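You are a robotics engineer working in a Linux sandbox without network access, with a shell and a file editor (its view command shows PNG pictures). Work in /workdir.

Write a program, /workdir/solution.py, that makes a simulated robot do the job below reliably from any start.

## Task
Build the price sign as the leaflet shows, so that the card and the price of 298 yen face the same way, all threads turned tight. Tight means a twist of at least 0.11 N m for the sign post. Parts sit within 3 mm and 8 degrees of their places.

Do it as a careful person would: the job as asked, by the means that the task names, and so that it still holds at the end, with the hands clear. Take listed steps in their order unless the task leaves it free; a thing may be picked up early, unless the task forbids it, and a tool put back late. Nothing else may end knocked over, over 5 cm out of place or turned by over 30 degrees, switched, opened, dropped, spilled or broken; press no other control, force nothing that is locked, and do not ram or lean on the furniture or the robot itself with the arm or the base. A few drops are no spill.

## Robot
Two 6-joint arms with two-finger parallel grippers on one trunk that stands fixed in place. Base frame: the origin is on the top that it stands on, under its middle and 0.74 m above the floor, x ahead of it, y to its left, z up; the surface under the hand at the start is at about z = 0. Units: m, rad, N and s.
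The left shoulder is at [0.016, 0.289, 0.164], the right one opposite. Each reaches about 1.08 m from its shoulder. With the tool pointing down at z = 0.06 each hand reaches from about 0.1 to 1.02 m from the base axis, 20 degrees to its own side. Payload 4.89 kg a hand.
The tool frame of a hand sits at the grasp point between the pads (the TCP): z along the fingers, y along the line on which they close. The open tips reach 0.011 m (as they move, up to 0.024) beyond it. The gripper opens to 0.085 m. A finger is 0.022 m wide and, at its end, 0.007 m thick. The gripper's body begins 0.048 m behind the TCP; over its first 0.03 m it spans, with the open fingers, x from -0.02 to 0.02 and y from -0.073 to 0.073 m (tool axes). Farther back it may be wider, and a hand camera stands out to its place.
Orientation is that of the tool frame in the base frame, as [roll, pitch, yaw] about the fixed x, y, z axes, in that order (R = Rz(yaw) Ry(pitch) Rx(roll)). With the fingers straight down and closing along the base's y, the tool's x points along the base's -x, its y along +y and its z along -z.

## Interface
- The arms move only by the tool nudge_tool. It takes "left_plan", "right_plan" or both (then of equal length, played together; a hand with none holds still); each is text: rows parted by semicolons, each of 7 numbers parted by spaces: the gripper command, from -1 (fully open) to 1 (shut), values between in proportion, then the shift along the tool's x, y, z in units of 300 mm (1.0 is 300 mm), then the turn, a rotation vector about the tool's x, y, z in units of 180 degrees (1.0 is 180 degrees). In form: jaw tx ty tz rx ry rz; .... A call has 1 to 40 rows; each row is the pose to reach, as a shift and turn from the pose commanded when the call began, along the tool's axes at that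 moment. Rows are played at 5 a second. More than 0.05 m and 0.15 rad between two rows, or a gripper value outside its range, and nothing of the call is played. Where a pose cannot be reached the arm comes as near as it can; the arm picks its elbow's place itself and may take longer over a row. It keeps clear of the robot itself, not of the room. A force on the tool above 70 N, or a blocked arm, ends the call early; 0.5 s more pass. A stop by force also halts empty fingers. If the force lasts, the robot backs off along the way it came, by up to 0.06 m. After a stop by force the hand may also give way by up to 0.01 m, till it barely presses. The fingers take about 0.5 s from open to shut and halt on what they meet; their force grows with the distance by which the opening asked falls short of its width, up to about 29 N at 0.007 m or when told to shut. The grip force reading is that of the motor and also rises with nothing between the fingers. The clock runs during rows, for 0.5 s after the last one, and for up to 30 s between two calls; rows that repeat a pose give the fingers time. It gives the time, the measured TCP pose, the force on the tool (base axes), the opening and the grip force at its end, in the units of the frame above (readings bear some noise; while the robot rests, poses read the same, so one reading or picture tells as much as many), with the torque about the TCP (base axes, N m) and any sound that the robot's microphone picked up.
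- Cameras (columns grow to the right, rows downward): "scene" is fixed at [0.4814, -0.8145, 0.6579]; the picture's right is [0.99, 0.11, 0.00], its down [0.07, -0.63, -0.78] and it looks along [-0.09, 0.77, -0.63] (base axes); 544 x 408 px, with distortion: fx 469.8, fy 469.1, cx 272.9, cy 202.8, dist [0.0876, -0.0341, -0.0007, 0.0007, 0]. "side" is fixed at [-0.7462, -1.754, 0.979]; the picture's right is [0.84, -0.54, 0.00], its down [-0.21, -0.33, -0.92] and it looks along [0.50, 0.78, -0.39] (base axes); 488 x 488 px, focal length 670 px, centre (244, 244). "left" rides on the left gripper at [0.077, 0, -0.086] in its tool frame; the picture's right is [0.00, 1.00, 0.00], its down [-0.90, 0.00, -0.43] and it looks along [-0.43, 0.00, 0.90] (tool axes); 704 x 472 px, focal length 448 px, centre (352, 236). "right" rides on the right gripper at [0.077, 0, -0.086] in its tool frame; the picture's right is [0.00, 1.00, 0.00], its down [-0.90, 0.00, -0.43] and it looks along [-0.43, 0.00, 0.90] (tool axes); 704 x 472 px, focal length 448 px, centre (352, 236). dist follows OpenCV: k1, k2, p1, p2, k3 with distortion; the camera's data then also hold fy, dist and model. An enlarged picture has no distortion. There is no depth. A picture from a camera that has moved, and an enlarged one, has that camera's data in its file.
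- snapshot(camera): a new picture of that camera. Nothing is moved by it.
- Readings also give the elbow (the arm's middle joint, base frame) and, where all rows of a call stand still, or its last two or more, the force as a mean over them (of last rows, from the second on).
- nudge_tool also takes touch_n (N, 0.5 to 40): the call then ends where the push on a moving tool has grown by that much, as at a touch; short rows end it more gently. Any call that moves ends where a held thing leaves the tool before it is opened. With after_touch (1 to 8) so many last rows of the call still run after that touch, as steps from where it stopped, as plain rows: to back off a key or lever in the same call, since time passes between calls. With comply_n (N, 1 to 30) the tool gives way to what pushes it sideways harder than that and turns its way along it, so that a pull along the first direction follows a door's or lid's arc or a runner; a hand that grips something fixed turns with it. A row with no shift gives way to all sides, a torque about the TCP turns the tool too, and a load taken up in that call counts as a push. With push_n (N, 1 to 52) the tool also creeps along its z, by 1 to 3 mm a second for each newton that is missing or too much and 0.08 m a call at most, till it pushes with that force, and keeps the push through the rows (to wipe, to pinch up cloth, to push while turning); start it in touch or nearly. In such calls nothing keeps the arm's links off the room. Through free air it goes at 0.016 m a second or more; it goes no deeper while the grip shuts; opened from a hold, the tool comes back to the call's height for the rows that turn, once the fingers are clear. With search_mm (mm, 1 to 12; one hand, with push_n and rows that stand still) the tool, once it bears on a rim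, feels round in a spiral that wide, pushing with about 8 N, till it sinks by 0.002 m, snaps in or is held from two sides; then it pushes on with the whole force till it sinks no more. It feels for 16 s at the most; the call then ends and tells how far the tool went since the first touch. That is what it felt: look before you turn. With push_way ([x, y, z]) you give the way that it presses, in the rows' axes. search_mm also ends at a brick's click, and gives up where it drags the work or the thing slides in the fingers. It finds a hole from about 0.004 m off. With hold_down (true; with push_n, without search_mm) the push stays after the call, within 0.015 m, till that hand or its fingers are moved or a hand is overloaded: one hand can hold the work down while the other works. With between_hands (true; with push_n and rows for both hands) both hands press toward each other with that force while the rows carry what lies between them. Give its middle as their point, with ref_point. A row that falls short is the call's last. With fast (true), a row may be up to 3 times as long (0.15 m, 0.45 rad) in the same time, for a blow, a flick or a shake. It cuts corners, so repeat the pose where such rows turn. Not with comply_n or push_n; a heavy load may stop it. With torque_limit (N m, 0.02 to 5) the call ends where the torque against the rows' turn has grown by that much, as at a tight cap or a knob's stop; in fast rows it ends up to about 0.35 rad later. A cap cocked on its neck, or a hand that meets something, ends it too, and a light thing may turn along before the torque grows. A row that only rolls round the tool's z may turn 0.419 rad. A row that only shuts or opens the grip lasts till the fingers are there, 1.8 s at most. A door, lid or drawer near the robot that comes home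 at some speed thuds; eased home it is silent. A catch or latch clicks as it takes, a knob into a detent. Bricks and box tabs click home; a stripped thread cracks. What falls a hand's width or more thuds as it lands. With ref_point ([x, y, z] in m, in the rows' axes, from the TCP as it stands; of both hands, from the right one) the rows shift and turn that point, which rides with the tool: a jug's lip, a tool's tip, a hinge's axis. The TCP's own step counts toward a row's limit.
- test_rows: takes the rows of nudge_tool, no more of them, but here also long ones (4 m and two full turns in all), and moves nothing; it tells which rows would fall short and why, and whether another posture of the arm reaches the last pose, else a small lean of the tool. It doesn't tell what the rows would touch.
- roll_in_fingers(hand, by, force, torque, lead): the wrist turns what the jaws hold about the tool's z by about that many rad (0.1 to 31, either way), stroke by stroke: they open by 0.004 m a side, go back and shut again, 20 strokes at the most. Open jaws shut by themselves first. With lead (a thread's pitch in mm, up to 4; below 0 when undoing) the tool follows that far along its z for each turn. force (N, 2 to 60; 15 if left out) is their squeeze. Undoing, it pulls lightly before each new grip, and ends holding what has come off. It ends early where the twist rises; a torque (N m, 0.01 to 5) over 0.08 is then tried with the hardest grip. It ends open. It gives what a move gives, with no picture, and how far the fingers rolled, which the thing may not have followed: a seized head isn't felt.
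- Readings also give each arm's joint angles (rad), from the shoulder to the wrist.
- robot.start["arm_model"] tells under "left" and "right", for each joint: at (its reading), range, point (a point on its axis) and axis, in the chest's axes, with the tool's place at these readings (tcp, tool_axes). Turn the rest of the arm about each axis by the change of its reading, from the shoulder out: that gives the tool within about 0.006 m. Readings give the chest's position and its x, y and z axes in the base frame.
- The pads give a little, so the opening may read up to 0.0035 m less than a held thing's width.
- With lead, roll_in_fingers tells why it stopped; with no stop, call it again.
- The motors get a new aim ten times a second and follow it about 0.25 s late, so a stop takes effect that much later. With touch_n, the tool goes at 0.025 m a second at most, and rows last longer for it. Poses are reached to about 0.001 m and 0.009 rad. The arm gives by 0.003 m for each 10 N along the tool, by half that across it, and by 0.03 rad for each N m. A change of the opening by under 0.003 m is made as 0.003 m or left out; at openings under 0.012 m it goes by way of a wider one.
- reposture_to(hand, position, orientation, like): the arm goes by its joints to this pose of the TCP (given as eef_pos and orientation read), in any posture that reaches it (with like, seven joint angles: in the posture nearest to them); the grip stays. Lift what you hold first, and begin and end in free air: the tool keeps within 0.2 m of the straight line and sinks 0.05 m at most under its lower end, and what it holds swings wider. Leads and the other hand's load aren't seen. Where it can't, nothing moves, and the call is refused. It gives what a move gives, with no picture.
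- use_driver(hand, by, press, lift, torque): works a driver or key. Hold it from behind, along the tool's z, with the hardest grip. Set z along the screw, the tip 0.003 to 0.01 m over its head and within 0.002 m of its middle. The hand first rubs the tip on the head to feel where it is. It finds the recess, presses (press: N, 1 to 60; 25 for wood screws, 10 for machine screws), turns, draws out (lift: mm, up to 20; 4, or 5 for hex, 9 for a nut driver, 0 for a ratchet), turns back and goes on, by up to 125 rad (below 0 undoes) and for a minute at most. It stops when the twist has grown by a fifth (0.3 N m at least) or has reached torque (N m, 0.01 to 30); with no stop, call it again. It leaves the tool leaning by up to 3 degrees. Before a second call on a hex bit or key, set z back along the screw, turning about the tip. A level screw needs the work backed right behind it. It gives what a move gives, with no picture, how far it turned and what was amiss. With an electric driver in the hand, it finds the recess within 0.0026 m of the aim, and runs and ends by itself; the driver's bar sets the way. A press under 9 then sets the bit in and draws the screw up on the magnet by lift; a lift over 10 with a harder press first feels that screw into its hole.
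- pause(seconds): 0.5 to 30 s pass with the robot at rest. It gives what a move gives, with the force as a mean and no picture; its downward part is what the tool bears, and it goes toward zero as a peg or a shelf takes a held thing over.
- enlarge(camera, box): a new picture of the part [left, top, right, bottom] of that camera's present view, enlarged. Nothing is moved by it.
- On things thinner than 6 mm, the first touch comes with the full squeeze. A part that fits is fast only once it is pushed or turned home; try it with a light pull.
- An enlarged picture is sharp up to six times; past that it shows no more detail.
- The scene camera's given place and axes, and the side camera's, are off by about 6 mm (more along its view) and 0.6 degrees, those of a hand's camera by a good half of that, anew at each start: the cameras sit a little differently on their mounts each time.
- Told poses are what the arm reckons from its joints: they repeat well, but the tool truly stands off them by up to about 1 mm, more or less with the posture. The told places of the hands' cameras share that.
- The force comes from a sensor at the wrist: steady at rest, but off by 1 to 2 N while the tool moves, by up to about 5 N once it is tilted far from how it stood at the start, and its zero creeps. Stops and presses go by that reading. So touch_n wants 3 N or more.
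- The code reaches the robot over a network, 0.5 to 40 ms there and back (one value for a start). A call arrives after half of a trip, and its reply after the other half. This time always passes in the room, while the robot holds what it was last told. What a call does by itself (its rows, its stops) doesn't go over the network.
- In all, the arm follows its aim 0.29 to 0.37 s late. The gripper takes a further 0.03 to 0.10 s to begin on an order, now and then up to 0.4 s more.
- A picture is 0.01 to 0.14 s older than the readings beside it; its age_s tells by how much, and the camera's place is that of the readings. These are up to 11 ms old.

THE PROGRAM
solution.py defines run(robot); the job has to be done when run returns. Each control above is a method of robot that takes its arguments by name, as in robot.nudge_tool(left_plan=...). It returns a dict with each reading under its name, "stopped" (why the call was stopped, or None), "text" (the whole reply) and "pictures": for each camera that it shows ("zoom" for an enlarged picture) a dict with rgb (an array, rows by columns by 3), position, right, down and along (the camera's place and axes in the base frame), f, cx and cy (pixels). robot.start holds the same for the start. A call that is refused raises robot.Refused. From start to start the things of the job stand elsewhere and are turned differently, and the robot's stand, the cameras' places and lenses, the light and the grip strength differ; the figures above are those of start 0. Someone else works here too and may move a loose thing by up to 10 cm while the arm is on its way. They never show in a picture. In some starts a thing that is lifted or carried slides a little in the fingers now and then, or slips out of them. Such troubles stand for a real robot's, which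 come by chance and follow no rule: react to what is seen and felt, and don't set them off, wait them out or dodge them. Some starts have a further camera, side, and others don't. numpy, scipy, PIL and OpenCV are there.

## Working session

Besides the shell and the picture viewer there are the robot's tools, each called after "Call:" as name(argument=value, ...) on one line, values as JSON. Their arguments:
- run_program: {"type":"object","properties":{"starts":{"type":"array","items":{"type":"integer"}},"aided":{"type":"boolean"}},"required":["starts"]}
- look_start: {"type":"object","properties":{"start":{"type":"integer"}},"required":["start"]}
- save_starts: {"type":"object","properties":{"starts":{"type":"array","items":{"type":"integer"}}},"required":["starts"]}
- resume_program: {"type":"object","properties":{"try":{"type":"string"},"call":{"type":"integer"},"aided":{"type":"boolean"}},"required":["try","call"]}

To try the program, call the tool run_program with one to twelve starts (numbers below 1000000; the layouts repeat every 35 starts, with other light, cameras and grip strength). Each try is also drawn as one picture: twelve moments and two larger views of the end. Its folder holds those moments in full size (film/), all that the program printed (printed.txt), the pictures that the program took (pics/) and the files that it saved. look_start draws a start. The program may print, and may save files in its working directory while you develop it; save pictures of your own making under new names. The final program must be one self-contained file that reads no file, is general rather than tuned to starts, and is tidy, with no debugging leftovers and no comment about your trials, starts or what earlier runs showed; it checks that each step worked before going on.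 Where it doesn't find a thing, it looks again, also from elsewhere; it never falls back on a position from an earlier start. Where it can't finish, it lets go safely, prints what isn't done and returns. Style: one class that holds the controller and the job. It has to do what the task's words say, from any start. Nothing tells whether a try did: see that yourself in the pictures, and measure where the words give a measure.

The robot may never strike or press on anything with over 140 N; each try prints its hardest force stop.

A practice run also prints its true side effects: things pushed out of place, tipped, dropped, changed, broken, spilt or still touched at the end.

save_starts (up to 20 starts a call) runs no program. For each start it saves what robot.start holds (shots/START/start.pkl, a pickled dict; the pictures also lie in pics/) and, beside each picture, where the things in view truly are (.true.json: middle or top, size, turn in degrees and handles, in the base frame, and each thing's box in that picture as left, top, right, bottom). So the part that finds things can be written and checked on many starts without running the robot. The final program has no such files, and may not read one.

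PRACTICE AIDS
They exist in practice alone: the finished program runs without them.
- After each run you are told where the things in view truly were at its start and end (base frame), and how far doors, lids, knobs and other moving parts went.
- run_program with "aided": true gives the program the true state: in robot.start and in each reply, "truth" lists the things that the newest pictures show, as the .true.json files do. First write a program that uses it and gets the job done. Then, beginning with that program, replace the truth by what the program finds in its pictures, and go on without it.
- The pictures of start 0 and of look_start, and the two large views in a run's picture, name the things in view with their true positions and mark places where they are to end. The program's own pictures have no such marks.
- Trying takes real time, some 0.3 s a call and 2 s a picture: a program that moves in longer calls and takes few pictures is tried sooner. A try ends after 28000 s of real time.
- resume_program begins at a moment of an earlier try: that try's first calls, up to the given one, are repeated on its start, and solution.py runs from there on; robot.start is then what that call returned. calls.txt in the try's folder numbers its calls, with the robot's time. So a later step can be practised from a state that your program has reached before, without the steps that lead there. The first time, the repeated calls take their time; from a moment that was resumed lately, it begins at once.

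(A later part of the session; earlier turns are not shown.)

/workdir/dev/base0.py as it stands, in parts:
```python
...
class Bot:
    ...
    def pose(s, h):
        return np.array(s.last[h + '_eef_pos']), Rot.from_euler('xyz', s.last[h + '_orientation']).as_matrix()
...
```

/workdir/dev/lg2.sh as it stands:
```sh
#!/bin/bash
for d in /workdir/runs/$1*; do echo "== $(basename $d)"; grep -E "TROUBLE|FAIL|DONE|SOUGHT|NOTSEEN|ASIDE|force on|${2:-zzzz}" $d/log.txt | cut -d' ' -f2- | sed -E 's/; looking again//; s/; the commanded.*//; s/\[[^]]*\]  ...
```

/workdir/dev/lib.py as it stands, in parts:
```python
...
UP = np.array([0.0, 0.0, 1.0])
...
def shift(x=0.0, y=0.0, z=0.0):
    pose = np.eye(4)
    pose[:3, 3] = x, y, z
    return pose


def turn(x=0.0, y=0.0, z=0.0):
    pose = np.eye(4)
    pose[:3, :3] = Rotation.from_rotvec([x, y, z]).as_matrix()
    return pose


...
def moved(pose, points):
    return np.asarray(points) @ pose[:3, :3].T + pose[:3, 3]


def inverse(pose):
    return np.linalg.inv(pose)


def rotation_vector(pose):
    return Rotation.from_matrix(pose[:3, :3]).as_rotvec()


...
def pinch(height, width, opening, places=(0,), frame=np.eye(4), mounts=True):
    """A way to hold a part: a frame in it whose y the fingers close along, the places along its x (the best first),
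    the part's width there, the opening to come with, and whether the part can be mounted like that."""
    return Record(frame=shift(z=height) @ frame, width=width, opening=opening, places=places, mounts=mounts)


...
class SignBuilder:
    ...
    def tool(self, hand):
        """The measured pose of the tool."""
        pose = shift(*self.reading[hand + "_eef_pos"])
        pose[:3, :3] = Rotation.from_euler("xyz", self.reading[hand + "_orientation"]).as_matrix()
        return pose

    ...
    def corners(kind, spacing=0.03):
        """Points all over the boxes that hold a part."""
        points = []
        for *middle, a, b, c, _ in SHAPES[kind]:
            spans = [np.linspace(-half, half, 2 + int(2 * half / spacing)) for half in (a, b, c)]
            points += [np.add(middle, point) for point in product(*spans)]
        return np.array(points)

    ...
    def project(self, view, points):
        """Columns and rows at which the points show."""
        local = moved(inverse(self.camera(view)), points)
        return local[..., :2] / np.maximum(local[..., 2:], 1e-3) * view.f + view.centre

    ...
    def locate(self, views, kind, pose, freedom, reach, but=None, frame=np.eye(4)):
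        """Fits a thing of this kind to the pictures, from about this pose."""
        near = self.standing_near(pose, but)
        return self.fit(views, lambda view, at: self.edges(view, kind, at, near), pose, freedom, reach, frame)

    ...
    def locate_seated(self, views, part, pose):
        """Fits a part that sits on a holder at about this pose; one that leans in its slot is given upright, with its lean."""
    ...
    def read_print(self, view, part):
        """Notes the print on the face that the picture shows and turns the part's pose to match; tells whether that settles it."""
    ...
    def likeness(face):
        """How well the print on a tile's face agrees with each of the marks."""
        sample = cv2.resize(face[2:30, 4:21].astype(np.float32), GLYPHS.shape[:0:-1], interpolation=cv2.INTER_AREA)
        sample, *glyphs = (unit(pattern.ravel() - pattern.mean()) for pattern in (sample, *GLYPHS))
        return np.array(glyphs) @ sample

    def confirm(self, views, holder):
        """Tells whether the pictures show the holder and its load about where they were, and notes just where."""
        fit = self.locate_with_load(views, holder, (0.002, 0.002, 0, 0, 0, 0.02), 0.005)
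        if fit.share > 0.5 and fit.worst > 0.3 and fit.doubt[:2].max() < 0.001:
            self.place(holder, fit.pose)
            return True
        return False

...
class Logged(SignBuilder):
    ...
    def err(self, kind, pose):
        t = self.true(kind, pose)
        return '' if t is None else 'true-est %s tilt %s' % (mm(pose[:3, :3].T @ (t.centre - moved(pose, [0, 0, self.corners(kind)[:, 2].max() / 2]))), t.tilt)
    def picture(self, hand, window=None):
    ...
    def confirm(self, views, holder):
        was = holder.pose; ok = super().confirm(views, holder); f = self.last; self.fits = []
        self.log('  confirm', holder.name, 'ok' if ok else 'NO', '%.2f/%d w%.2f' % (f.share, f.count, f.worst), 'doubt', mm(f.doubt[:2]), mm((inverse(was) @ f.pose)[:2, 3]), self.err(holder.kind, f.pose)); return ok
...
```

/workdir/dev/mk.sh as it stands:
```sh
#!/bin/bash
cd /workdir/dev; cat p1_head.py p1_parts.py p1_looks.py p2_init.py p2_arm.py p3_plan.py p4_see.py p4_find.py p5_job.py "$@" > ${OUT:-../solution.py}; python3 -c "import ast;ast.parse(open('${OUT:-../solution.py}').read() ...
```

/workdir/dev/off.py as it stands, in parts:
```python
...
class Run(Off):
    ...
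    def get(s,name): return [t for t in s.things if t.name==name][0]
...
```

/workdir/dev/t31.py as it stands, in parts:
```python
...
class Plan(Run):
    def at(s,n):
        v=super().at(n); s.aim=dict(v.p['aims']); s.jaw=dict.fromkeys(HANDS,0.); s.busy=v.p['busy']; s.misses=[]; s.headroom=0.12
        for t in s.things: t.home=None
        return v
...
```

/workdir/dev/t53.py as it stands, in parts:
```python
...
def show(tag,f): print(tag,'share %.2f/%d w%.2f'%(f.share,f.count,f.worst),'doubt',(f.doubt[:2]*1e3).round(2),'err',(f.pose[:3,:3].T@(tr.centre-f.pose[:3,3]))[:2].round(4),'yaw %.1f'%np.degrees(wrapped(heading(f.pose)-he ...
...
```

```bash
cd /workdir/dev; N=45 W=125 ./lg2.sh 044 "INSP|REMOV|rundown|BUILT" | grep -v "INSP .* ok"
```

```text
== 044_start204
v20   rundown [-33.3] the twist at the wrist rose to the torque asked for
v25 ! post: FORCED no run-down
v28 SOUGHT post -> [ 0.359 -0.096  0.014] up 1.00 on foot te [-0.4 0.5 0.0] tilt 0
v30   rundown [-34.7] the twist at the wrist rose to the torque asked for
v35   STOP stopped in row 1 (left hand): the force on the tool passed its limit at 70 N (the readings are from after the 
v53   INSERT FAILED
v55   INSERT FAILED
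v57   INSERT FAILED
v57 ! tile yen: the tile yen does not go into its place
v60   INSERT FAILED
v62   INSERT FAILED
v64   INSERT FAILED
v67 SOUGHT tile yen -> [0.406 0.4   0.017] up 0.03 te [-0.6 0.1 0.6] tilt 90
v68 INSPECT 3
v69 grasp tile yen left tilt 90 w56 lean 46 gap 0.003 ASIDE
v72 ! tile yen: there is no room to set the tile yen down
v76 SOUGHT tile yen -> [0.476 0.467 0.002] up 0.00 te [-0.1 -0.5 0.2] tilt 90
v77 INSPECT 3
v78 grasp tile yen left tilt 45 w36 lean 45 gap 0.010 ASIDE
v87   INSERT FAILED
v89   INSERT FAILED
v91   INSERT FAILED
v91 ! tile yen: the tile yen does not go into its place
v94   INSERT FAILED
v96   INSERT FAILED
v98   INSERT FAILED
v101 SOUGHT tile yen -> [ 0.475  0.4   -0.001] up 1.00 te [-0.4 -0.5 1.1] tilt 0
v102 INSPECT 3
v115 REMOVING tube
v117 INSPECT 6
v118   INSP tube NO 0.18/27 [0.4 0.3 0.1] te [-160.3 -58.8 -87.0] tilt 90
== 044_start351
v20   rundown [-34.1] the twist at the wrist rose to the torque asked for
v25 ! post: FORCED no run-down
v28 SOUGHT post -> [0.311 0.006 0.013] up 1.00 on foot te [0.4 -0.5 0.5] tilt 0
v30   rundown [-35.2] the twist at the wrist rose to the torque asked for
v35 ! black rail: the black rail sits too far askew in the fingers
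v40 SOUGHT black rail -> [0.521 0.201 0.   ] up 1.00 te [-0.1 -0.4 0.0] tilt 0
v58 grasp tile yen left tilt 126 w36 lean 54 gap -0.003 ASIDE
v62 grasp tile yen left tilt 54 w36 lean 36 gap 0.022 ASIDE
v70 grasp tile yen left tilt 135 w36 lean 45 gap 0.014 ASIDE
v74 grasp tile yen left tilt 54 w36 lean 36 gap 0.022 ASIDE
v92 REMOVING tube
v94 INSPECT 6
v95   INSP tube NO 0.27/44 [0.2 0.1 -0.1] te [-56.9 91.4 -72.0] tilt 0
v96   INSP tube NO 0.37/45 [-0.6 2.7 -0.1] te [-57.1 91.4 -72.0] tilt 0
v97   INSP tube NO 0.14/45 [-0.2 0.2 -0.1] te [-57.3 91.3 -72.0] tilt 0
v97 ! red rail: the tube is no longer in its place
v101 SOUGHT tube -> [0.202 0.003 0.   ] up 1.00 te [-0.1 1.0 0.0] tilt 0
v101 INSPECT 5
v108 SOUGHT red rail -> [ 0.207 -0.196  0.   ] up 1.00 te [1.0 -0.3 0.0] tilt 0
v109 INSPECT 6
v128 REMOVING cap
v134   INSERT FAILED
v137   INSERT FAILED
v141 INSPECT 5
v142   INSP cap NO 0.00/0 [0.0 0.0 0.0] te [39.4 111.6 -146.0] tilt 0
== 044_start356
v20   rundown [-35.5] the twist at the wrist rose to the torque asked for
v25 ! post: FORCED no run-down
v30 SOUGHT post -> [0.359 0.005 0.013] up 1.00 on foot te [-0.5 0.6 0.5] tilt 0
v32   rundown [-35.0] the twist at the wrist rose to the torque asked for
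v35 ! black rail: NGT  the held thing left the tool
v37 SOUGHT black rail -> [0.242 0.334 0.   ] up 1.00 te [-1.2 -1.7 0.0] tilt 0
v61 ! tube: the tube is not between the fingers
v63 SOUGHT tube -> [ 0.306 -0.258  0.   ] up 1.00 te [0.2 -0.8 0.0] tilt 0
v63 INSPECT 4
v72 REMOVING tube
v74 INSPECT 6
v75   INSP tube NO 0.24/48 [0.0 0.0 0.0] te [-51.9 -57.8 -87.0] tilt 90
v76   INSP tube NO 0.46/44 [2.2 -0.1 -0.1] te [-51.3 -58.3 -87.0] tilt 90
v77   INSP tube NO 0.19/45 [0.4 0.1 -0.3] te [-51.1 -58.5 -87.0] tilt 90
v77 ! red rail: the tube is no longer in its place
v79 SOUGHT tube -> [0.26  0.03  0.011] up 0.00 te [0.0 -0.3 -0.5] tilt 90
v79 grasp tube left tilt 90 w22 lean 0 gap -0.000 ASIDE
v83 INSPECT 5
v86   look NOTSEEN 0.18/62 [0.0 0.0] te [0.0 14.5 52.7] tilt 90
v88 SOUGHT tube -> [0.208 0.04  0.011] up 0.00 te [0.0 0.1 -0.4] tilt 90
v88 grasp tube left tilt 90 w22 lean 0 gap 0.016 ASIDE
v99   INSERT FAILED
v102   INSERT FAILED
v109   INSERT FAILED
v109 ! tube: the tube does not go into its place
v113 SOUGHT tube -> [0.241 0.015 0.011] up 0.00 te [0.0 -0.7 -6.0] tilt 90
v113 INSPECT 5
== 044_start359
v20   rundown [-33.8] the twist at the wrist rose to the torque asked for
v25 ! post: FORCED no run-down
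v32 SOUGHT post -> [ 0.359 -0.045  0.013] up 1.00 on foot te [-0.6 -0.3 0.5] tilt 0
v34   rundown [-34.7] the twist at the wrist rose to the torque asked for
v64 REMOVING tile 8
v66 INSPECT 6
v67   INSP tile 8 NO 0.00/52 [1.2 -0.1 0.0] te [42.2 -0.1 0.0] tilt 0
v86 REMOVING cap
v94 INSPECT 5
v95   INSP cap NO 0.33/17 [0.0 0.0 -0.0] te [-210.1 1.2 0.0] tilt 0
v96 BUILT The sign is built.
v96 DONE cpu 186
== 044_start360
v20   rundown [-35.5] the twist at the wrist rose to the torque asked for
v26 ! post: FORCED no run-down
v31 SOUGHT post -> [ 0.361 -0.197  0.014] up 1.00 on foot te [-1.0 -0.4 -0.2] tilt 0
v33   rundown [-34.9] the twist at the wrist rose to the torque asked for
v63 REMOVING tile 2
v65 INSPECT 6
v66   INSP tile 2 NO 0.04/41 [1.0 -0.5 0.0] te [41.8 -0.6 0.0] tilt 0
v67   INSP tile 2 NO 0.33/50 [-0.2 0.3 0.0] te [41.9 -0.7 0.0] tilt 0
v68   INSP tile 2 NO 0.19/41 [1.7 -0.7 0.0] te [41.8 -0.6 0.0] tilt 0
v68 ! red rail: the tile 2 is no longer in its place
v72 SOUGHT tile 2 -> [ 0.201 -0.002  0.   ] up 1.00 te [1.7 -0.6 0.0] tilt 0
v74 INSPECT 5
v81 SOUGHT red rail -> [ 0.172 -0.094  0.   ] up 1.00 te [0.9 -0.5 0.0] tilt 0
v82 INSPECT 6
v101 REMOVING cap
v103 ! card: NGT  the held thing left the tool
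v103 INSPECT 4
v104   INSP cap NO 0.00/0 [-0.0 -0.0 0.0] te [-542.2 -423.0 -393.9] tilt 90
v104 ! flag: no hand gets a view of the place
v106 SOUGHT flag -> [ 0.329 -0.601  0.   ] up 1.00 te [0.9 1.1 0.5] tilt 0
v106 INSPECT 4
v107   INSP cap NO 0.00/48 [0.0 -0.0 0.0] te [-541.1 -423.6 -0.2] tilt 90
v108   INSP cap NO 0.00/40 [0.0 -0.0 0.0] te [-541.1 -423.6 -0.2] tilt 90
```

```bash
cd /workdir/runs; f() { sed -n "/$2/,\$p" 044_start$1/log.txt | cut -d' ' -f3- | sed 's/true-est/te/' | grep -v "INSP .* ok" | cut -c1-130 | head -$3; echo; }; f 359 "REMOVING tile" 14; f 359 "INSPECT 5" 12; f 360 "INSPECT 4" 60 | grep -v "sight\|look ok" | tail -32; sed -n '/ v3[45] /p' 044_start204/log.txt | cut -c1-330
```

```text
v64 REMOVING tile 8
v64 grasp tile 8 left tilt 0 w5 lean 0 gap 0.007 direct
v65   look ok 1.00/38 1.00/37 1.00/37 [0.7 -0.3] te [-0.3 -0.2 -0.0] tilt 0
v66   look ok 1.00/41 1.00/29 1.00/36 [0.3 0.5] te [-0.6 -0.7 -0.0] tilt 0
v66 INSPECT 6
v67 SEEKHOLDER foot
v67   confirm foot ok 1.00/270 w0.91 doubt [0.1 0.0] [-0.3 -0.2] te [-0.4 -0.2 0.5] tilt 0
v67   INSP tile 8 NO 0.00/52 [1.2 -0.1 0.0] te [42.2 -0.1 0.0] tilt 0
v68 SEEKHOLDER foot
v68   confirm foot ok 0.99/447 w0.91 doubt [0.1 0.0] [0.1 0.1] te [-0.5 -0.3 0.5] tilt 0
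v68 grasp red rail left tilt 0 w17 lean 0 gap 0.013 direct
v69   look ok 0.96/96 [0.5 0.1] te [-0.2 0.6 0.0] tilt 0
v70   look ok 0.94/62 [-0.1 0.1] te [-0.1 0.6 0.0] tilt 0
v71   load 1.00/33 [-0.1 -1.3] 0.3deg te [-0.3 0.5 1.4] tilt 0

v94 INSPECT 5
v95 SEEKHOLDER foot
v95   confirm foot ok 0.89/256 w1.00 doubt [0.2 0.1] [-0.1 -1.4] 
v95   INSP cap NO 0.33/17 [0.0 0.0 -0.0] te [-210.1 1.2 0.0] tilt 0
v96 SEEKHOLDER foot
v96   confirm foot ok 0.88/531 w0.98 doubt [0.1 0.1] [-0.3 0.6] te [0.3 0.5 0.5] tilt 0
v96 BUILT The sign is built.
v96 DONE cpu 186

v103 INSPECT 4
v104 SEEKHOLDER foot
v104   confirm foot ok 0.94/293 w1.00 doubt [0.1 0.1] [2.1 0.8] 
v104   INSP cap NO 0.00/0 [-0.0 -0.0 0.0] te [-542.2 -423.0 -393.9] tilt 90
v104 TROUBLE flag: no hand gets a view of the place
v104 SEEK flag
v106 SOUGHT flag [ 0.33  -0.603  0.   ] -> [ 0.329 -0.601  0.   ] up 1.00 on None te [0.9 1.1 0.5] tilt 0
v106 INSPECT 4
v107 SEEKHOLDER foot
v107   confirm foot ok 0.83/265 w1.00 doubt [0.1 0.1] [0.3 -0.5] 
v107   INSP cap NO 0.00/48 [0.0 -0.0 0.0] te [-541.1 -423.6 -0.2] tilt 90
v108 SEEKHOLDER foot
v108   confirm foot ok 0.83/265 w1.00 doubt [0.1 0.1] [0.0 -0.0] 
v108   INSP cap NO 0.00/40 [0.0 -0.0 0.0] te [-541.1 -423.6 -0.2] tilt 90
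v109 SEEKHOLDER foot
v109   confirm foot ok 0.83/265 w1.00 doubt [0.1 0.1] [0.0 -0.0] 
v109   INSP cap NO 0.00/40 [0.0 -0.0 0.0] te [-541.1 -423.6 -0.2] tilt 90
v109 TROUBLE flag: the cap is no longer in its place
v109 SEEK cap
v119 TROUBLE cap: the cap is nowhere to be seen
v119 SEEK cap
v129 TROUBLE cap: the cap is nowhere to be seen
v129 SEEK cap
v139 TROUBLE cap: the cap is nowhere to be seen
v139 SEEK cap

583 c271 v34   look ok 0.97/98 [-0.7 0.6] true-est [1.1 -0.1 0.0] tilt 0
586 c273 v35   look ok 1.00/66 [-0.3 -0.1] true-est [1.5 -0.1 0.0] tilt 0
589 c275 v35   STOP stopped in row 1 (left hand): the force on the tool passed its limit at 70 N (the readings are from after the 
```

```bash
cd /workdir/runs; g() { awk -v a=$2 -v b=$3 '{n=substr($3,2)+0} n>=a && n<=b' 044_start$1/log.txt | cut -d' ' -f3- | sed 's/true-est/te/; s/; the com.*//' | grep -v "INSP .* ok\|sight" | cut -c1-${4:-120}; echo; }; g 204 32 37 ; g 204 50 58
```

```text
v32   footcheck 0.86/85 [-0.5 -0.5]
v33   footcheck 0.59/82 [0.0 -1.8]
v33   tight left -0.09 -0.13 -0.16 -0.10 -0.08 0.00
v33 grasp black rail left tilt 0 w17 lean 0 gap 0.025 direct
v34   look ok 0.97/98 [-0.7 0.6] te [1.1 -0.1 0.0] tilt 0
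v35   look ok 1.00/66 [-0.3 -0.1] te [1.5 -0.1 0.0] tilt 0
v35   STOP stopped in row 1 (left hand): the force on the tool passed its limit at 70 N (the readings are from after the
v36   load 0.97/39 [-0.3 -2.0] 0.8deg te [1.0 0.5 2.2] tilt 0
v36   confirm foot ok 0.96/174 w1.00 doubt [0.1 0.1] [0.0 -0.3] te [-0.3 0.2 0.5] tilt 0
v37   side 0.84/114 [0.9 -0.3] 0.2deg te [-0.2 0.3 1.2] tilt 0
v37   lowered 5 left -0.3 

v50   SEAT tile 8 ok 1.00/32 [-0.6 0.2 -0.0] te [-0.6 0.3 0.0] tilt 0
v50 grasp tile yen left tilt 0 w5 lean 0 gap 0.008 direct
v51   look ok 0.94/54 1.00/43 1.00/43 [-0.5 -0.7] te [-0.7 -0.1 -0.0] tilt 0
v52   look ok 0.98/50 0.98/50 0.98/50 [-0.1 0.1] te [-0.6 -0.3 -0.0] tilt 0
v53   load 1.00/19 [0.0 -30.5] 0.0deg te [-0.0 0.5 30.3] tilt 0
v53   confirm foot ok 0.63/116 w1.00 doubt [0.1 0.1] [-0.2 0.1] te [0.0 0.3 0.5] tilt 0
v53   lowered 5 left -6.2 NOSTOP
v53   INSERT FAILED
v54   load 0.43/45 [0.0 -0.4] 0.0deg te [-0.5 0.6 30.9] tilt 0
v54   confirm foot ok 0.58/124 w0.89 doubt [0.1 0.1] [-0.0 0.3] te [0.1 0.1 0.5] tilt 0
v55   side 0.40/57 [1.0 -1.7] -1.3deg te [-0.1 0.6 32.1] tilt 0
v55   lowered 5 left -6.5 NOSTOP
v55   INSERT FAILED
v56   load 0.48/46 [0.0 -0.2] 0.0deg te [0.2 0.6 30.9] tilt 0
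v56   confirm foot ok 0.62/124 w1.00 doubt [0.1 0.1] [-0.1 -0.1] te [0.2 0.2 0.5] tilt 0
v57   side 0.39/66 [-2.0 -7.2] 1.8deg te [0.1 0.7 37.7] tilt 0
v57   lowered 5 left -7.0 NOSTOP
v57   INSERT FAILED
v57 TROUBLE tile yen: the tile yen does not go into its place
v58   load 0.73/25 [0.0 -12.6] 0.0deg te [-0.3 -0.2 43.7] tilt 0
```

```bash
cd /workdir/dev; OUT=lib.py ./mk.sh x_log.py; cat > t57.py <<'EOF'
from t31 import *
ims=[]
for run,n in (('044_start204',53),('044_start204',54)):
    r=Plan(run); v=r.at(n); p=r.part; tool=v.tool; frame=p.pinch.frame
    if n==53:
      for drop in np.arange(-0.005,0.04,0.005):
        f=r.locate([v],p.kind,shift(z=-drop)@tool@p.grip,(0.0002,0.0004,0.004,0.004,0.002,0.003),0.0035,p,frame)
        print('%.0f -> %.1f  %.2f/%d w%.2f doubt z %.1f'%(drop*1e3,((tool@p.grip)[2,3]-f.pose[2,3])*1e3,f.share,f.count,f.worst,f.doubt[2]*1e3))
    ims.append(r.show(v,[p],k=2,poses={p.name:tool@p.grip})[200:900,400:1000])
cv2.imwrite('m1.png',np.hstack(ims))
EOF
rm -f m1.png; python3 t57.py; cd ../runs; g() { awk -v a=$2 -v b=$3 '{n=substr($3,2)+0} n>=a && n<=b' 044_start$1/log.txt | cut -d' ' -f3- | sed 's/true-est/te/; s/; the com.*//' | grep -v "INSP .* ok\|sight" | cut -c1-${4:-110}; echo; }; g 351 55 62; g 351 131 140; g 356 96 104
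```

```text
-5 -> -7.2  0.69/44 w0.90 doubt z 0.3
0 -> -0.3  0.93/40 w1.00 doubt z 0.3
5 -> 7.0  0.86/36 w1.00 doubt z 0.3
10 -> 7.0  0.86/36 w1.00 doubt z 0.3
15 -> 12.2  0.86/32 w1.00 doubt z 0.4
20 -> 18.2  0.86/28 w1.00 doubt z 0.4
25 -> 30.5  1.00/19 w1.00 doubt z 0.3
30 -> 30.6  1.00/19 w1.00 doubt z 0.3
35 -> 32.2  0.95/18 w1.00 doubt z 0.3
v55   look ok 0.89/28 0.97/27 0.83/33 [-0.7 0.3] te [1.0 -1.1 -0.0] tilt 0
v56   look ok 1.00/37 0.96/47 1.00/37 [0.0 -0.3] te [1.0 -0.9 -0.0] tilt 0
v57   load 1.00/23 [0.0 0.2] 0.0deg te [1.1 -0.4 0.1] tilt 0
v57   confirm foot ok 0.70/119 w0.86 doubt [0.1 0.1] [-1.2 0.6] te [1.0 0.0 0.5] tilt 0
v57   lowered 5 left -0.1 
v58   SEAT tile 8 ok 1.00/15 [0.7 0.2 0.0] te [1.6 -0.0 0.0] tilt 0
v58 grasp tile yen left tilt 126 w36 lean 54 gap -0.003 ASIDE
v59   look ok 1.00/47 0.96/47 1.00/47 [0.3 0.2] te [-0.2 1.3 -0.0] tilt 0
v60   look ok 1.00/47 1.00/47 1.00/47 [-0.1 -2.7] te [0.3 0.8 -0.0] tilt 0
v61   load 0.76/49 [-0.0 0.1] 0.0deg te [0.2 -11.8 -2.7] tilt 0
v62   load 0.52/48 [0.0 0.3] -0.0deg te [0.3 -5.0 -0.3] tilt 62
v62   lowered 4 left 24.2 
v62 grasp tile yen left tilt 54 w36 lean 36 gap 0.022 ASIDE

v131   look ok 1.00/72 [0.2 -0.6] te [-0.7 0.4 0.5] tilt 0
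v132   look ok 0.75/72 [0.5 0.2] te [-1.2 0.1 0.5] tilt 0
v133   load 0.83/30 [-0.1 -0.1] 0.0deg te [-0.7 -0.2 0.0] tilt 0
v133   confirm foot ok 0.77/121 w0.85 doubt [0.3 0.1] [0.3 0.2] te [0.7 -0.2 0.5] tilt 0
v133   lowered 5 left 12.2 
v133   FELT [1.2 0.8 0.0] 
v133   lowered 10 left 12.3 
v134   load 0.75/30 [0.0 -0.2] 0.0deg te [-1.0 0.4 0.4] tilt 0
v134   INSERT FAILED
v135   load 0.83/29 [-0.0 -0.1] 0.0deg te [-0.8 -0.1 0.1] tilt 0
v135   confirm foot ok 0.99/122 w1.00 doubt [0.3 0.1] [-0.3 0.4] te [1.0 -0.6 0.5] tilt 0
v136   side 0.93/96 [-0.8 -0.8] 0.1deg te [0.1 -0.1 0.9] tilt 0
v136   lowered 5 left 11.2 
v136   FELT [-0.1 0.5 0.0] 
v136   lowered 10 left 11.5 
v137   load 0.81/30 [-0.0 1.2] 0.0deg te [-0.7 -0.4 -0.3] tilt 0
v137   INSERT FAILED
v138   load 0.92/30 [-0.1 1.3] 0.0deg te [-0.4 0.4 -0.7] tilt 0
v138   confirm foot ok 0.99/120 w1.00 doubt [0.3 0.1] [-0.5 -0.2] te [1.4 -0.5 0.5] tilt 0
v139   side 0.97/96 [0.2 0.3] -0.1deg te [-0.6 0.4 0.4] tilt 0
v139   lowered 5 left -0.1 
v140   SEAT flag ok 0.89/71 [-0.0 -1.0 -0.0] te [-0.4 -0.6 0.5] tilt 0

v96   side 0.69/28 [0.6 1.8] -9.2deg te [3.7 0.1 -1.6] tilt 0
v97   load 0.59/53 [0.0 -0.9] -0.0deg te [3.3 0.2 -0.4] tilt 9
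v97   confirm foot ok 0.98/121 w1.00 doubt [0.1 0.1] [-0.2 0.5] te [-0.0 0.6 0.5] tilt 0
v98   side 0.39/18 [-0.1 -34.1] 0.5deg te [3.9 0.1 32.7] tilt 9
v98   lowered 5 left 79.0 
v98   lowered 10 left 78.9 
v99   load 0.54/52 [0.0 -1.0] -0.0deg te [4.0 -0.5 -0.0] tilt 9
v99   INSERT FAILED
v100   load 0.54/52 [0.0 -1.0] -0.0deg te [3.6 0.3 -0.2] tilt 9
v100   confirm foot ok 0.98/122 w1.00 doubt [0.1 0.1] [0.3 -0.3] te [-0.3 -0.0 0.5] tilt 0
v101   side 0.67/18 [-0.7 -34.4] 0.5deg te [3.6 0.3 33.3] tilt 9
v101   lowered 5 left 44.7 
v101   lowered 10 left 44.6 
v102   load 0.50/44 [-0.1 -18.0] 0.0deg te [4.2 -0.4 51.4] tilt 8
v102   INSERT FAILED
v103   load 0.39/56 [-0.0 -17.8] -0.0deg te [3.1 0.5 50.6] tilt 8
v103   confirm foot NO 1.00/11 w1.00 doubt [0.1 1.4] [-0.4 0.1] te [0.1 -0.1 0.5] tilt 0
v104   confirm foot NO 1.00/11 w1.00 doubt [0.1 1.4] [-0.4 0.1] te [0.1 -0.1 0.5] tilt 0
v104   confirm foot NO 0.39/28 w1.00 doubt [0.2 1.5] [0.0 0.0] te [-26.4 -7.4 0.5] tilt 0
```

View /workdir/dev/m1.png

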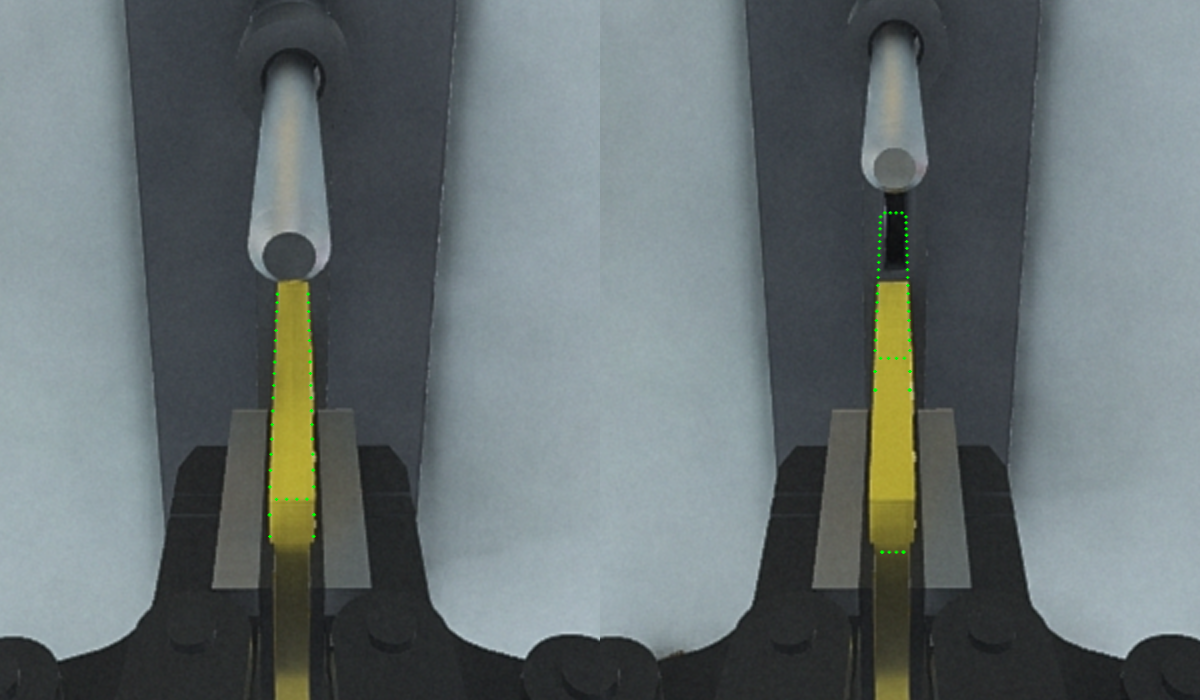

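```bash
cd /workdir/dev; grep -n "read" ../runs/044_start351/log.txt | head -4 | cut -c1-150; cat > t58.py <<'EOF'
from t31 import *
r=Plan('044_start351'); ns=[int(f.split('/v')[-1][:3]) for f in r.files if '_read' in f]; print(ns); ims=[]
for n in ns[:2]:
    v=r.at(n); tiles=[t for t in r.things if t.kind=='tile']
    for t in tiles:
        if n==ns[0]:
            fit=r.locate([v],t.kind,t.pose,(0.002,0.001,0.0005,0.01,0.005,0.01),0.003,t); up=t.pose[2,2]; ok=r.read_print(v,t)
            print(n,'fit %.2f/%d'%(fit.share,fit.count),ok,t.is_read,t.pose[2,2].round(1),r.likeness(t.print).round(2) if hasattr(t,'print') else None, t.print[:12].mean().round(3), t.print.mean().round(3))
    if n==ns[0]: ims.append(r.show(v,[],k=1)); faces=np.hstack([cv2.resize((255-255*t.print).astype(np.uint8),(140,185)) for t in tiles]); ims[0][-185:,:700]=faces[...,None]
r=Plan('044_start204'); v=r.at(35); ims.append(r.show(v,[r.get('black rail')]))
cv2.imwrite('m1.png',np.hstack(ims))
EOF
rm -f m1.png; python3 t58.py; grep -n "tight\|footcheck" ../runs/044_start*/log.txt | cut -d/ -f3- | sed 's/log.txt:[0-9]*:[0-9]* c[0-9]*//' | cut -c1-90
```

```text
2:75 c31 v16 read 1.00/43 1.00/43 1.00/43 [0.19, 0.42, 0.47, 0.39, 0.43]
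3:84 c33 v17 read 0.78/182 [0.3]
53:593 c200 v41 read 0.98/75 ['up 1.00']
103:891 c318 v70 read 1.00/43 [0.22]
[16, 17, 41, 70, 80, 109]
16 fit 0.14/43 True False -1.0 [-0.07 -0.19  0.1  -0.15  0.09] 0.0 0.187
16 fit 1.00/43 True True 1.0 [ 0.07  0.89  0.47  0.38 -0.1 ] 0.357 0.418
16 fit 1.00/43 True True 1.0 [ 0.16  0.42  0.86  0.56 -0.13] 0.412 0.468
16 fit 1.00/43 True True 1.0 [ 0.91  0.04  0.09  0.36 -0.18] 0.405 0.388
16 fit 1.00/43 True True 1.0 [ 0.27  0.37  0.55  0.9  -0.22] 0.404 0.434
044_start204/ v22   footcheck 0.59/88 [0.2 1.5]
044_start204/ v22   tight left 0.19 0.17 0.29 0.22 0.28 0.33
044_start204/ v31   footcheck 0.78/81 [-0.3 0.8]
044_start204/ v32   footcheck 0.86/85 [-0.5 -0.5]
044_start204/ v33   footcheck 0.59/82 [0.0 -1.8]
044_start204/ v33   tight left -0.09 -0.13 -0.16 -0.10 -0.08 0.00
044_start351/ v22   footcheck 0.52/153 [1.8 -0.9]
044_start351/ v22   tight left 0.20 0.23 0.20 0.23 0.33 0.32
044_start351/ v31   footcheck 1.00/81 [2.1 0.8]
044_start351/ v31   tight right 0.01 0.01 0.19 0.20 0.29 0.31
044_start356/ v22   footcheck 0.67/140 [1.3 0.1]
044_start356/ v22   tight left 0.12 0.16 0.17 0.22 0.24 0.27
044_start356/ v33   footcheck 0.43/95 [0.4 2.0]
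044_start356/ v33   tight left 0.14 0.13 0.13 0.14 0.25 0.29
044_start359/ v22   footcheck 0.79/78 [-1.1 0.9]
044_start359/ v22   tight left 0.20 0.15 0.29 0.15 0.32 0.26
044_start359/ v35   footcheck 0.92/80 [0.9 -0.5]
044_start359/ v35   tight left 0.17 0.25 0.16 0.20 0.44 0.37
044_start360/ v22   footcheck 0.84/78 [-0.6 0.8]
044_start360/ v23   footcheck 0.85/94 [-1.4 1.8]
044_start360/ v23   tight right 0.21 0.23 -0.03 0.18 0.25 0.27
044_start360/ v34   footcheck 0.84/95 [-0.0 1.6]
044_start360/ v34   tight right 0.21 0.10 0.14 0.20 0.37 0.37
```

View /workdir/dev/m1.png

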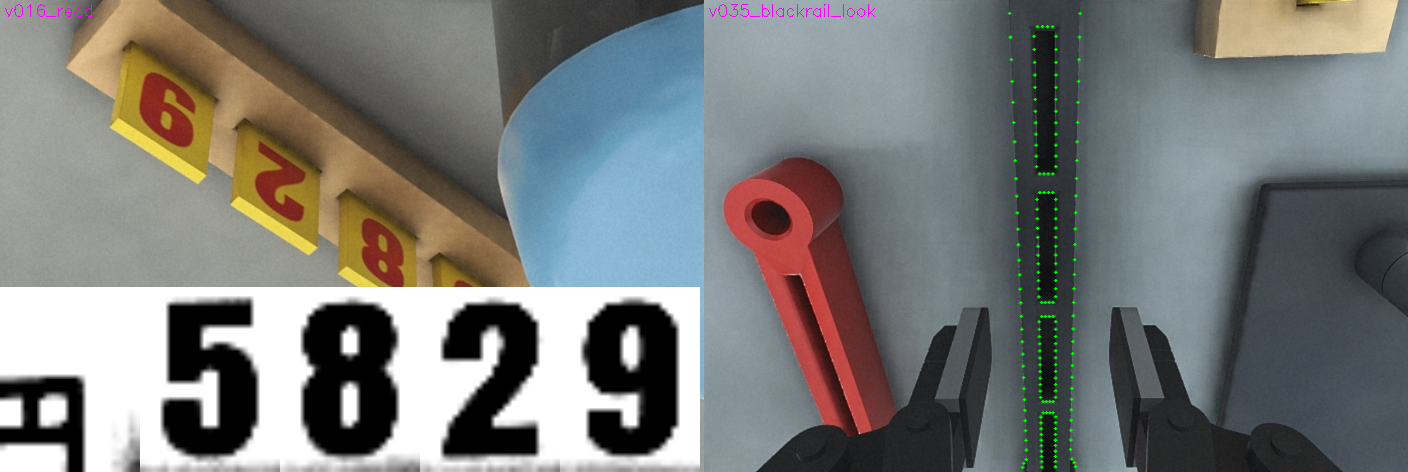

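```bash
cd /workdir; sed -n '270,277p' runs/044_start204/calls.txt | tr '\n' ';'; cat > solution.py <<'EOF'
import numpy as np, cv2
def run(robot):
    def show(tag, r):
        print(tag, r['clock'], 'L', np.round(r['left_eef_pos'], 4), 'F', np.round(r['left_ft_force'], 1), 'T', np.round(r['left_torque'], 2), 'w', r['left_grip_width'], 'g', r['left_grip_force'], str(r['stopped'])[:150])
    show('start', robot.start)
    r = robot.nudge_tool(left_plan='1 0 0 0 0 0 0; 1 0 0 0 0 0 0'); show('shut', r)
    show('pause', robot.pause(seconds=1))
    for cam in ('left', 'scene'):
        s = robot.snapshot(camera=cam); cv2.imwrite('d_%s.png' % cam, s['pictures'][cam]['rgb'][:, :, ::-1].astype(np.uint8))
    print([(t['name'], t['centre'], t['tilt']) for t in s.get('truth', []) if 'black' in t['name']])
EOF
```

```text
270 583.4 s nudge_tool;271 583.4 s snapshot;272 585.5 s nudge_tool;273 585.5 s snapshot;274 588.0 s nudge_tool;275 589.1 s nudge_tool;276 590.9 s nudge_tool;277 595.6 s nudge_tool;
```

Call:
resume_program(try="044_start204", call=274, aided=true)

```text
start 204: the program ran to its end; ended at 591 s after 4 calls; force stops 1, the hardest at 70 N; side effects: sign rail price is still touched; picture: runs/045_start204/film.png
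truly, at the start (base frame, m): spacer tube middle [0.145, -0.175, 0.026], turned -44.0 degrees; red end cap middle [0.198, -0.311, 0.013], turned -62.0 degrees; spacer tube middle [0.279, -0.266, 0.026], turned 6.0 degrees; red end cap middle [0.234, -0.378, 0.013], turned -24.0 degrees; black price rail middle [0.243, 0.103, 0.011], turned 89.0 degrees; red card rail middle [0.169, 0.033, 0.011], turned 93.0 degrees; yen tile middle [0.306, 0.41, 0.034], turned -89.0 degrees; eight tile middle [0.308, 0.31, 0.034], turned -89.0 degrees; two tile middle [0.309, 0.26, 0.034], turned -89.0 degrees; nine tile middle [0.31, 0.21, 0.034], turned -89.0 degrees; croquette card middle [0.427, 0.286, 0.051], turned -60.0 degrees; orange offer flag middle [0.395, -0.52, 0.033], turned -115.0 degrees; sign post middle [0.373, -0.206, 0.088], turned 104.0 degrees; sign post middle [0.392, -0.284, 0.088], turned 104.0 degrees; price sign leaflet middle [0.637, -0.187, 0.133], turned -83.0 degrees; peg block middle [0.382, -0.245, 0.012], turned -76.0 degrees
truly, at the end (base frame, m): spacer tube middle [0.145, -0.175, 0.026], turned -44.0 degrees; red end cap middle [0.198, -0.311, 0.013], turned -62.0 degrees; spacer tube middle [0.279, -0.266, 0.026], turned 6.0 degrees; red end cap middle [0.234, -0.378, 0.013], turned -24.0 degrees; black price rail middle [0.244, 0.104, 0.011], turned 89.0 degrees; red card rail middle [0.169, 0.033, 0.011], turned 93.0 degrees; yen tile middle [0.306, 0.41, 0.034], turned -89.0 degrees; eight tile middle [0.308, 0.31, 0.034], turned -89.0 degrees; two tile middle [0.309, 0.26, 0.034], turned -89.0 degrees; nine tile middle [0.31, 0.21, 0.034], turned -89.0 degrees; croquette card middle [0.427, 0.286, 0.051], turned -60.0 degrees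; orange offer flag middle [0.395, -0.52, 0.033], turned -115.0 degrees; sign post middle [0.359, 0.115, 0.086], turned 120.0 degrees; sign post middle [0.361, -0.095, 0.086], turned 90.0 degrees; sign foot middle [0.36, 0.01, 0.011], turned -90.0 degrees; tile rack middle [0.308, 0.31, 0.01], turned -89.0 degrees
start 588.0 L [0.2441 0.1042 0.0276] F [0.1 0.1 0.8] T [-0.03  0.03  0.  ] w 0.0361 g 0.1 None
shut 589.1 L [0.2439 0.1043 0.0277] F [-0.2  0.3  0.3] T [-0.12  0.02 -0.02] w 0.0168 g 22.4 stopped in row 1 (left hand): the force on the tool passed its limit at 70 N (the readings are from after the stop); the commanded pose is now the mea
pause 590.6 L [0.2439 0.1043 0.0277] F [0.2 0.  0.7] T [0.   0.03 0.  ] w 0.0168 g 23.3 None
[('black price rail', [0.244, 0.104, 0.011], 0)]
```

```bash
cd /workdir/dev; cat > t59.py <<'EOF'
from t31 import *
import collections
g=collections.defaultdict(list); ims=[]
for run in sorted(glob.glob('/workdir/runs/044_*')):
    r=Plan(run)
    for n in [int(f.split('/v')[-1][:3]) for f in r.files if '_inspect' in f]:
        v=r.at(n); r.confirm([v],r.sign)
        for p in [t for t in r.things if t.holder is r.sign and t.kind not in ('post','black rail')]:
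            c=moved(p.pose,[0,0,r.corners(p.kind)[:,2].max()/2]); there=any(t.kind==p.kind and np.linalg.norm(t.centre-c)<0.008 for t in v.truth)
            f=r.locate_seated([v],p,p.pose); off=np.abs((f.pose-p.pose)[:3,3]).max()
            g[p.kind,there].append((f.share,f.worst,f.count,off*1e3))
            if not there and f.share>0.4 and p.kind!='tube': ims.append(r.show(v,[p],k=1)); print(run[-3:],n,p.name,'%.2f/%d w%.2f off %.1f'%(f.share,f.count,f.worst,off*1e3))
for k,v in sorted(g.items()):
    v=np.array(v); print(k,len(v),'share',np.sort(v[:,0])[[0,len(v)//10,len(v)//2,-1]].round(2),'count',np.sort(v[:,2])[[0,len(v)//2]],'off max %.1f'%v[:,3].max())
cv2.imwrite('m1.png',np.vstack([np.hstack((ims+ims)[i:i+2]) for i in (0,2)]))
EOF
rm -f m1.png; python3 t59.py
```

```text
204 159 cap 0.71/7 w1.00 off 0.3
351 143 cap 1.00/5 w1.00 off 0.7
356 153 cap 1.00/5 w1.00 off 1.4
359 68 tile 8 0.67/31 w0.50 off 1.1
359 96 cap 0.83/6 w1.00 off 0.3
('cap', False) 7 share [0.   0.   0.71 1.  ] count [0. 6.] off max 1.4
('cap', True) 11 share [0. 0. 1. 1.] count [ 0. 12.] off max 0.9
('card', True) 11 share [0.   0.   0.97 1.  ] count [  0. 144.] off max 1.5
('flag', True) 7 share [0.43 0.43 0.61 0.71] count [69. 73.] off max 1.2
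('red rail', True) 11 share [0.   0.   0.83 1.  ] count [  0. 103.] off max 1.1
('tile', False) 7 share [0.   0.   0.04 0.67] count [ 0. 41.] off max 1.5
('tile', True) 141 share [0.   0.   0.85 1.  ] count [ 0. 34.] off max 2.7
('tube', False) 9 share [0.18 0.18 0.32 0.46] count [27. 44.] off max 2.9
('tube', True) 55 share [0. 0. 1. 1.] count [ 0. 44.] off max 1.6
```

View /workdir/dev/m1.png

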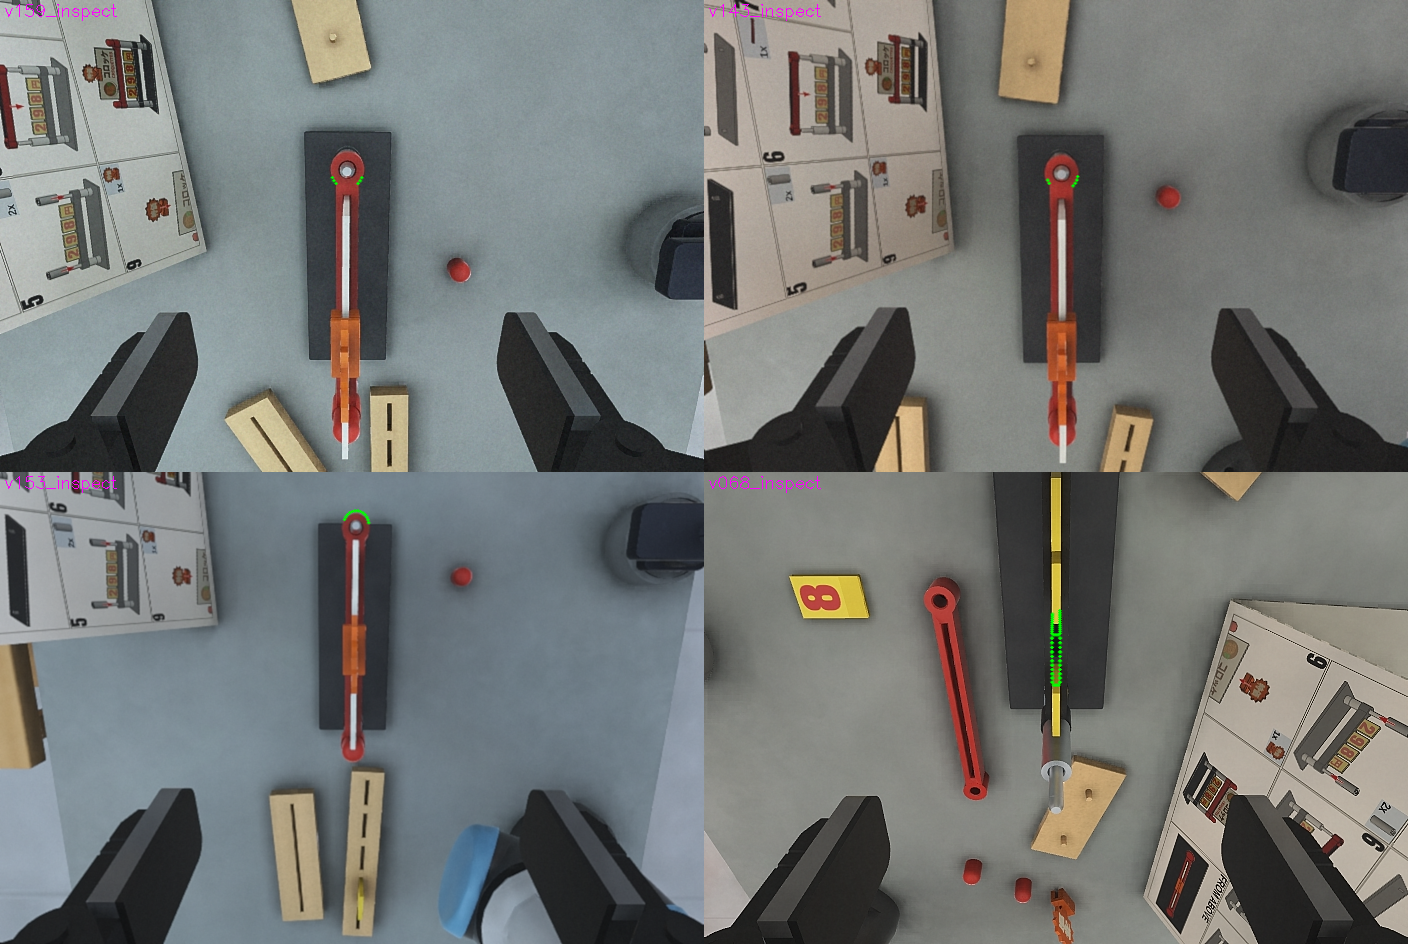

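```bash
cd /workdir/runs; g() { awk -v a=$2 -v b=$3 '{n=substr($3,2)+0} n>=a && n<=b' 044_start$1/log.txt | cut -d' ' -f3- | sed 's/true-est/te/; s/; the com.*//' | grep -v "INSP .* ok\|sight" | cut -c1-${4:-110}; echo; }; g 356 92 96; cat 044*/log.txt | grep SEAT | awk '{k=$5; for(i=6;i<=NF;i++) if ($i ~ /^[01]\.[0-9]+\/[0-9]+$/) {split($i,a,"/"); if(!(k in s)||a[1]<s[k]) s[k]=a[1]; if(!(k in c)||a[2]+0<c[k]) c[k]=a[2]+0}} END {for(k in s) printf "%s %s/%s; ", k, s[k], c[k]; print ""}'; cd ../dev; cat > t60.py <<'EOF'
from t31 import *
r=Plan('044_start356'); ims=[]
for n in (96,101):
    v=r.at(n); p=r.part; h=v.p['busy']; tool=v.p['aims'][h]; frame=p.pinch.frame; c=r.project(v,p.pose[:3,3]+0.02*UP).astype(int)
    out=[]
    for drop,swing in [(0,0),(0.01,0),(0.03,0),(0,0.15),(0,-0.15)]:
        f=r.locate([v],p.kind,shift(z=-drop)@tool@p.grip@frame@turn(y=swing)@inverse(frame),(0.003,0.0004,0.004,0.004,0.04,0.003),0.009 if swing else 0.0035,p,frame)
        ch=inverse(tool@p.grip)@f.pose; out.append('%.2f/%d z%.0f s%.0f d%.2f'%(f.share,f.count,ch[2,3]*1e3,np.degrees(rotation_vector(ch)[1]),np.degrees(f.doubt[4])))
    print(n,*out,sep=' | ')
    ims.append(r.show(v,[p],k=3)[max(c[1]*3-250,0):,max(c[0]*3-250,0):][:500,:500])
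cv2.imwrite('m1.png',np.hstack([cv2.resize(i,(500,500)) for i in ims]))
EOF
rm -f m1.png; python3 t60.py
```

```text
v92   load 0.28/41 [0.0 -2.1] -0.0deg te [-0.1 0.4 2.5] tilt 90
v92   lowered 4 left -0.0 
v92 grasp tube left tilt 54 w22 lean 36 gap 0.024 direct
v93   look ok 0.42/62 0.45/62 0.45/62 [0.0 0.3] te [-0.0 -0.4 0.4] tilt 90
v94   look ok 0.55/62 0.50/62 0.50/62 [0.0 0.3] te [-0.0 -0.6 0.4] tilt 90
v95   load 1.00/14 [0.2 0.1] -0.0deg te [0.2 0.2 0.4] tilt 0
v95   confirm foot ok 0.69/137 w1.00 doubt [0.1 0.1] [2.2 -0.9] te [-0.2 1.1 0.5] tilt 0
v96   side 0.69/28 [0.6 1.8] -9.2deg te [3.7 0.1 -1.6] tilt 0

flag 0.62/67; cap 0.79/13; red 0.88/86; card 0.91/147; tube 0.61/42; tile 0.90/11; black 0.90/32; post 1.00/51; 
96 | 0.67/46 z0 s-0 d0.48 | 0.27/22 z-10 s0 d0.78 | 0.00/0 z-30 s-0 d2.16 | 0.67/48 z0 s1 d0.56 | 0.71/26 z1 s-9 d0.57
101 | 0.00/0 z-2 s0 d1.91 | 0.00/0 z-10 s0 d1.79 | 0.51/28 z-33 s1 d1.55 | 0.00/0 z-2 s8 d1.80 | 0.00/0 z-1 s-8 d2.03
```

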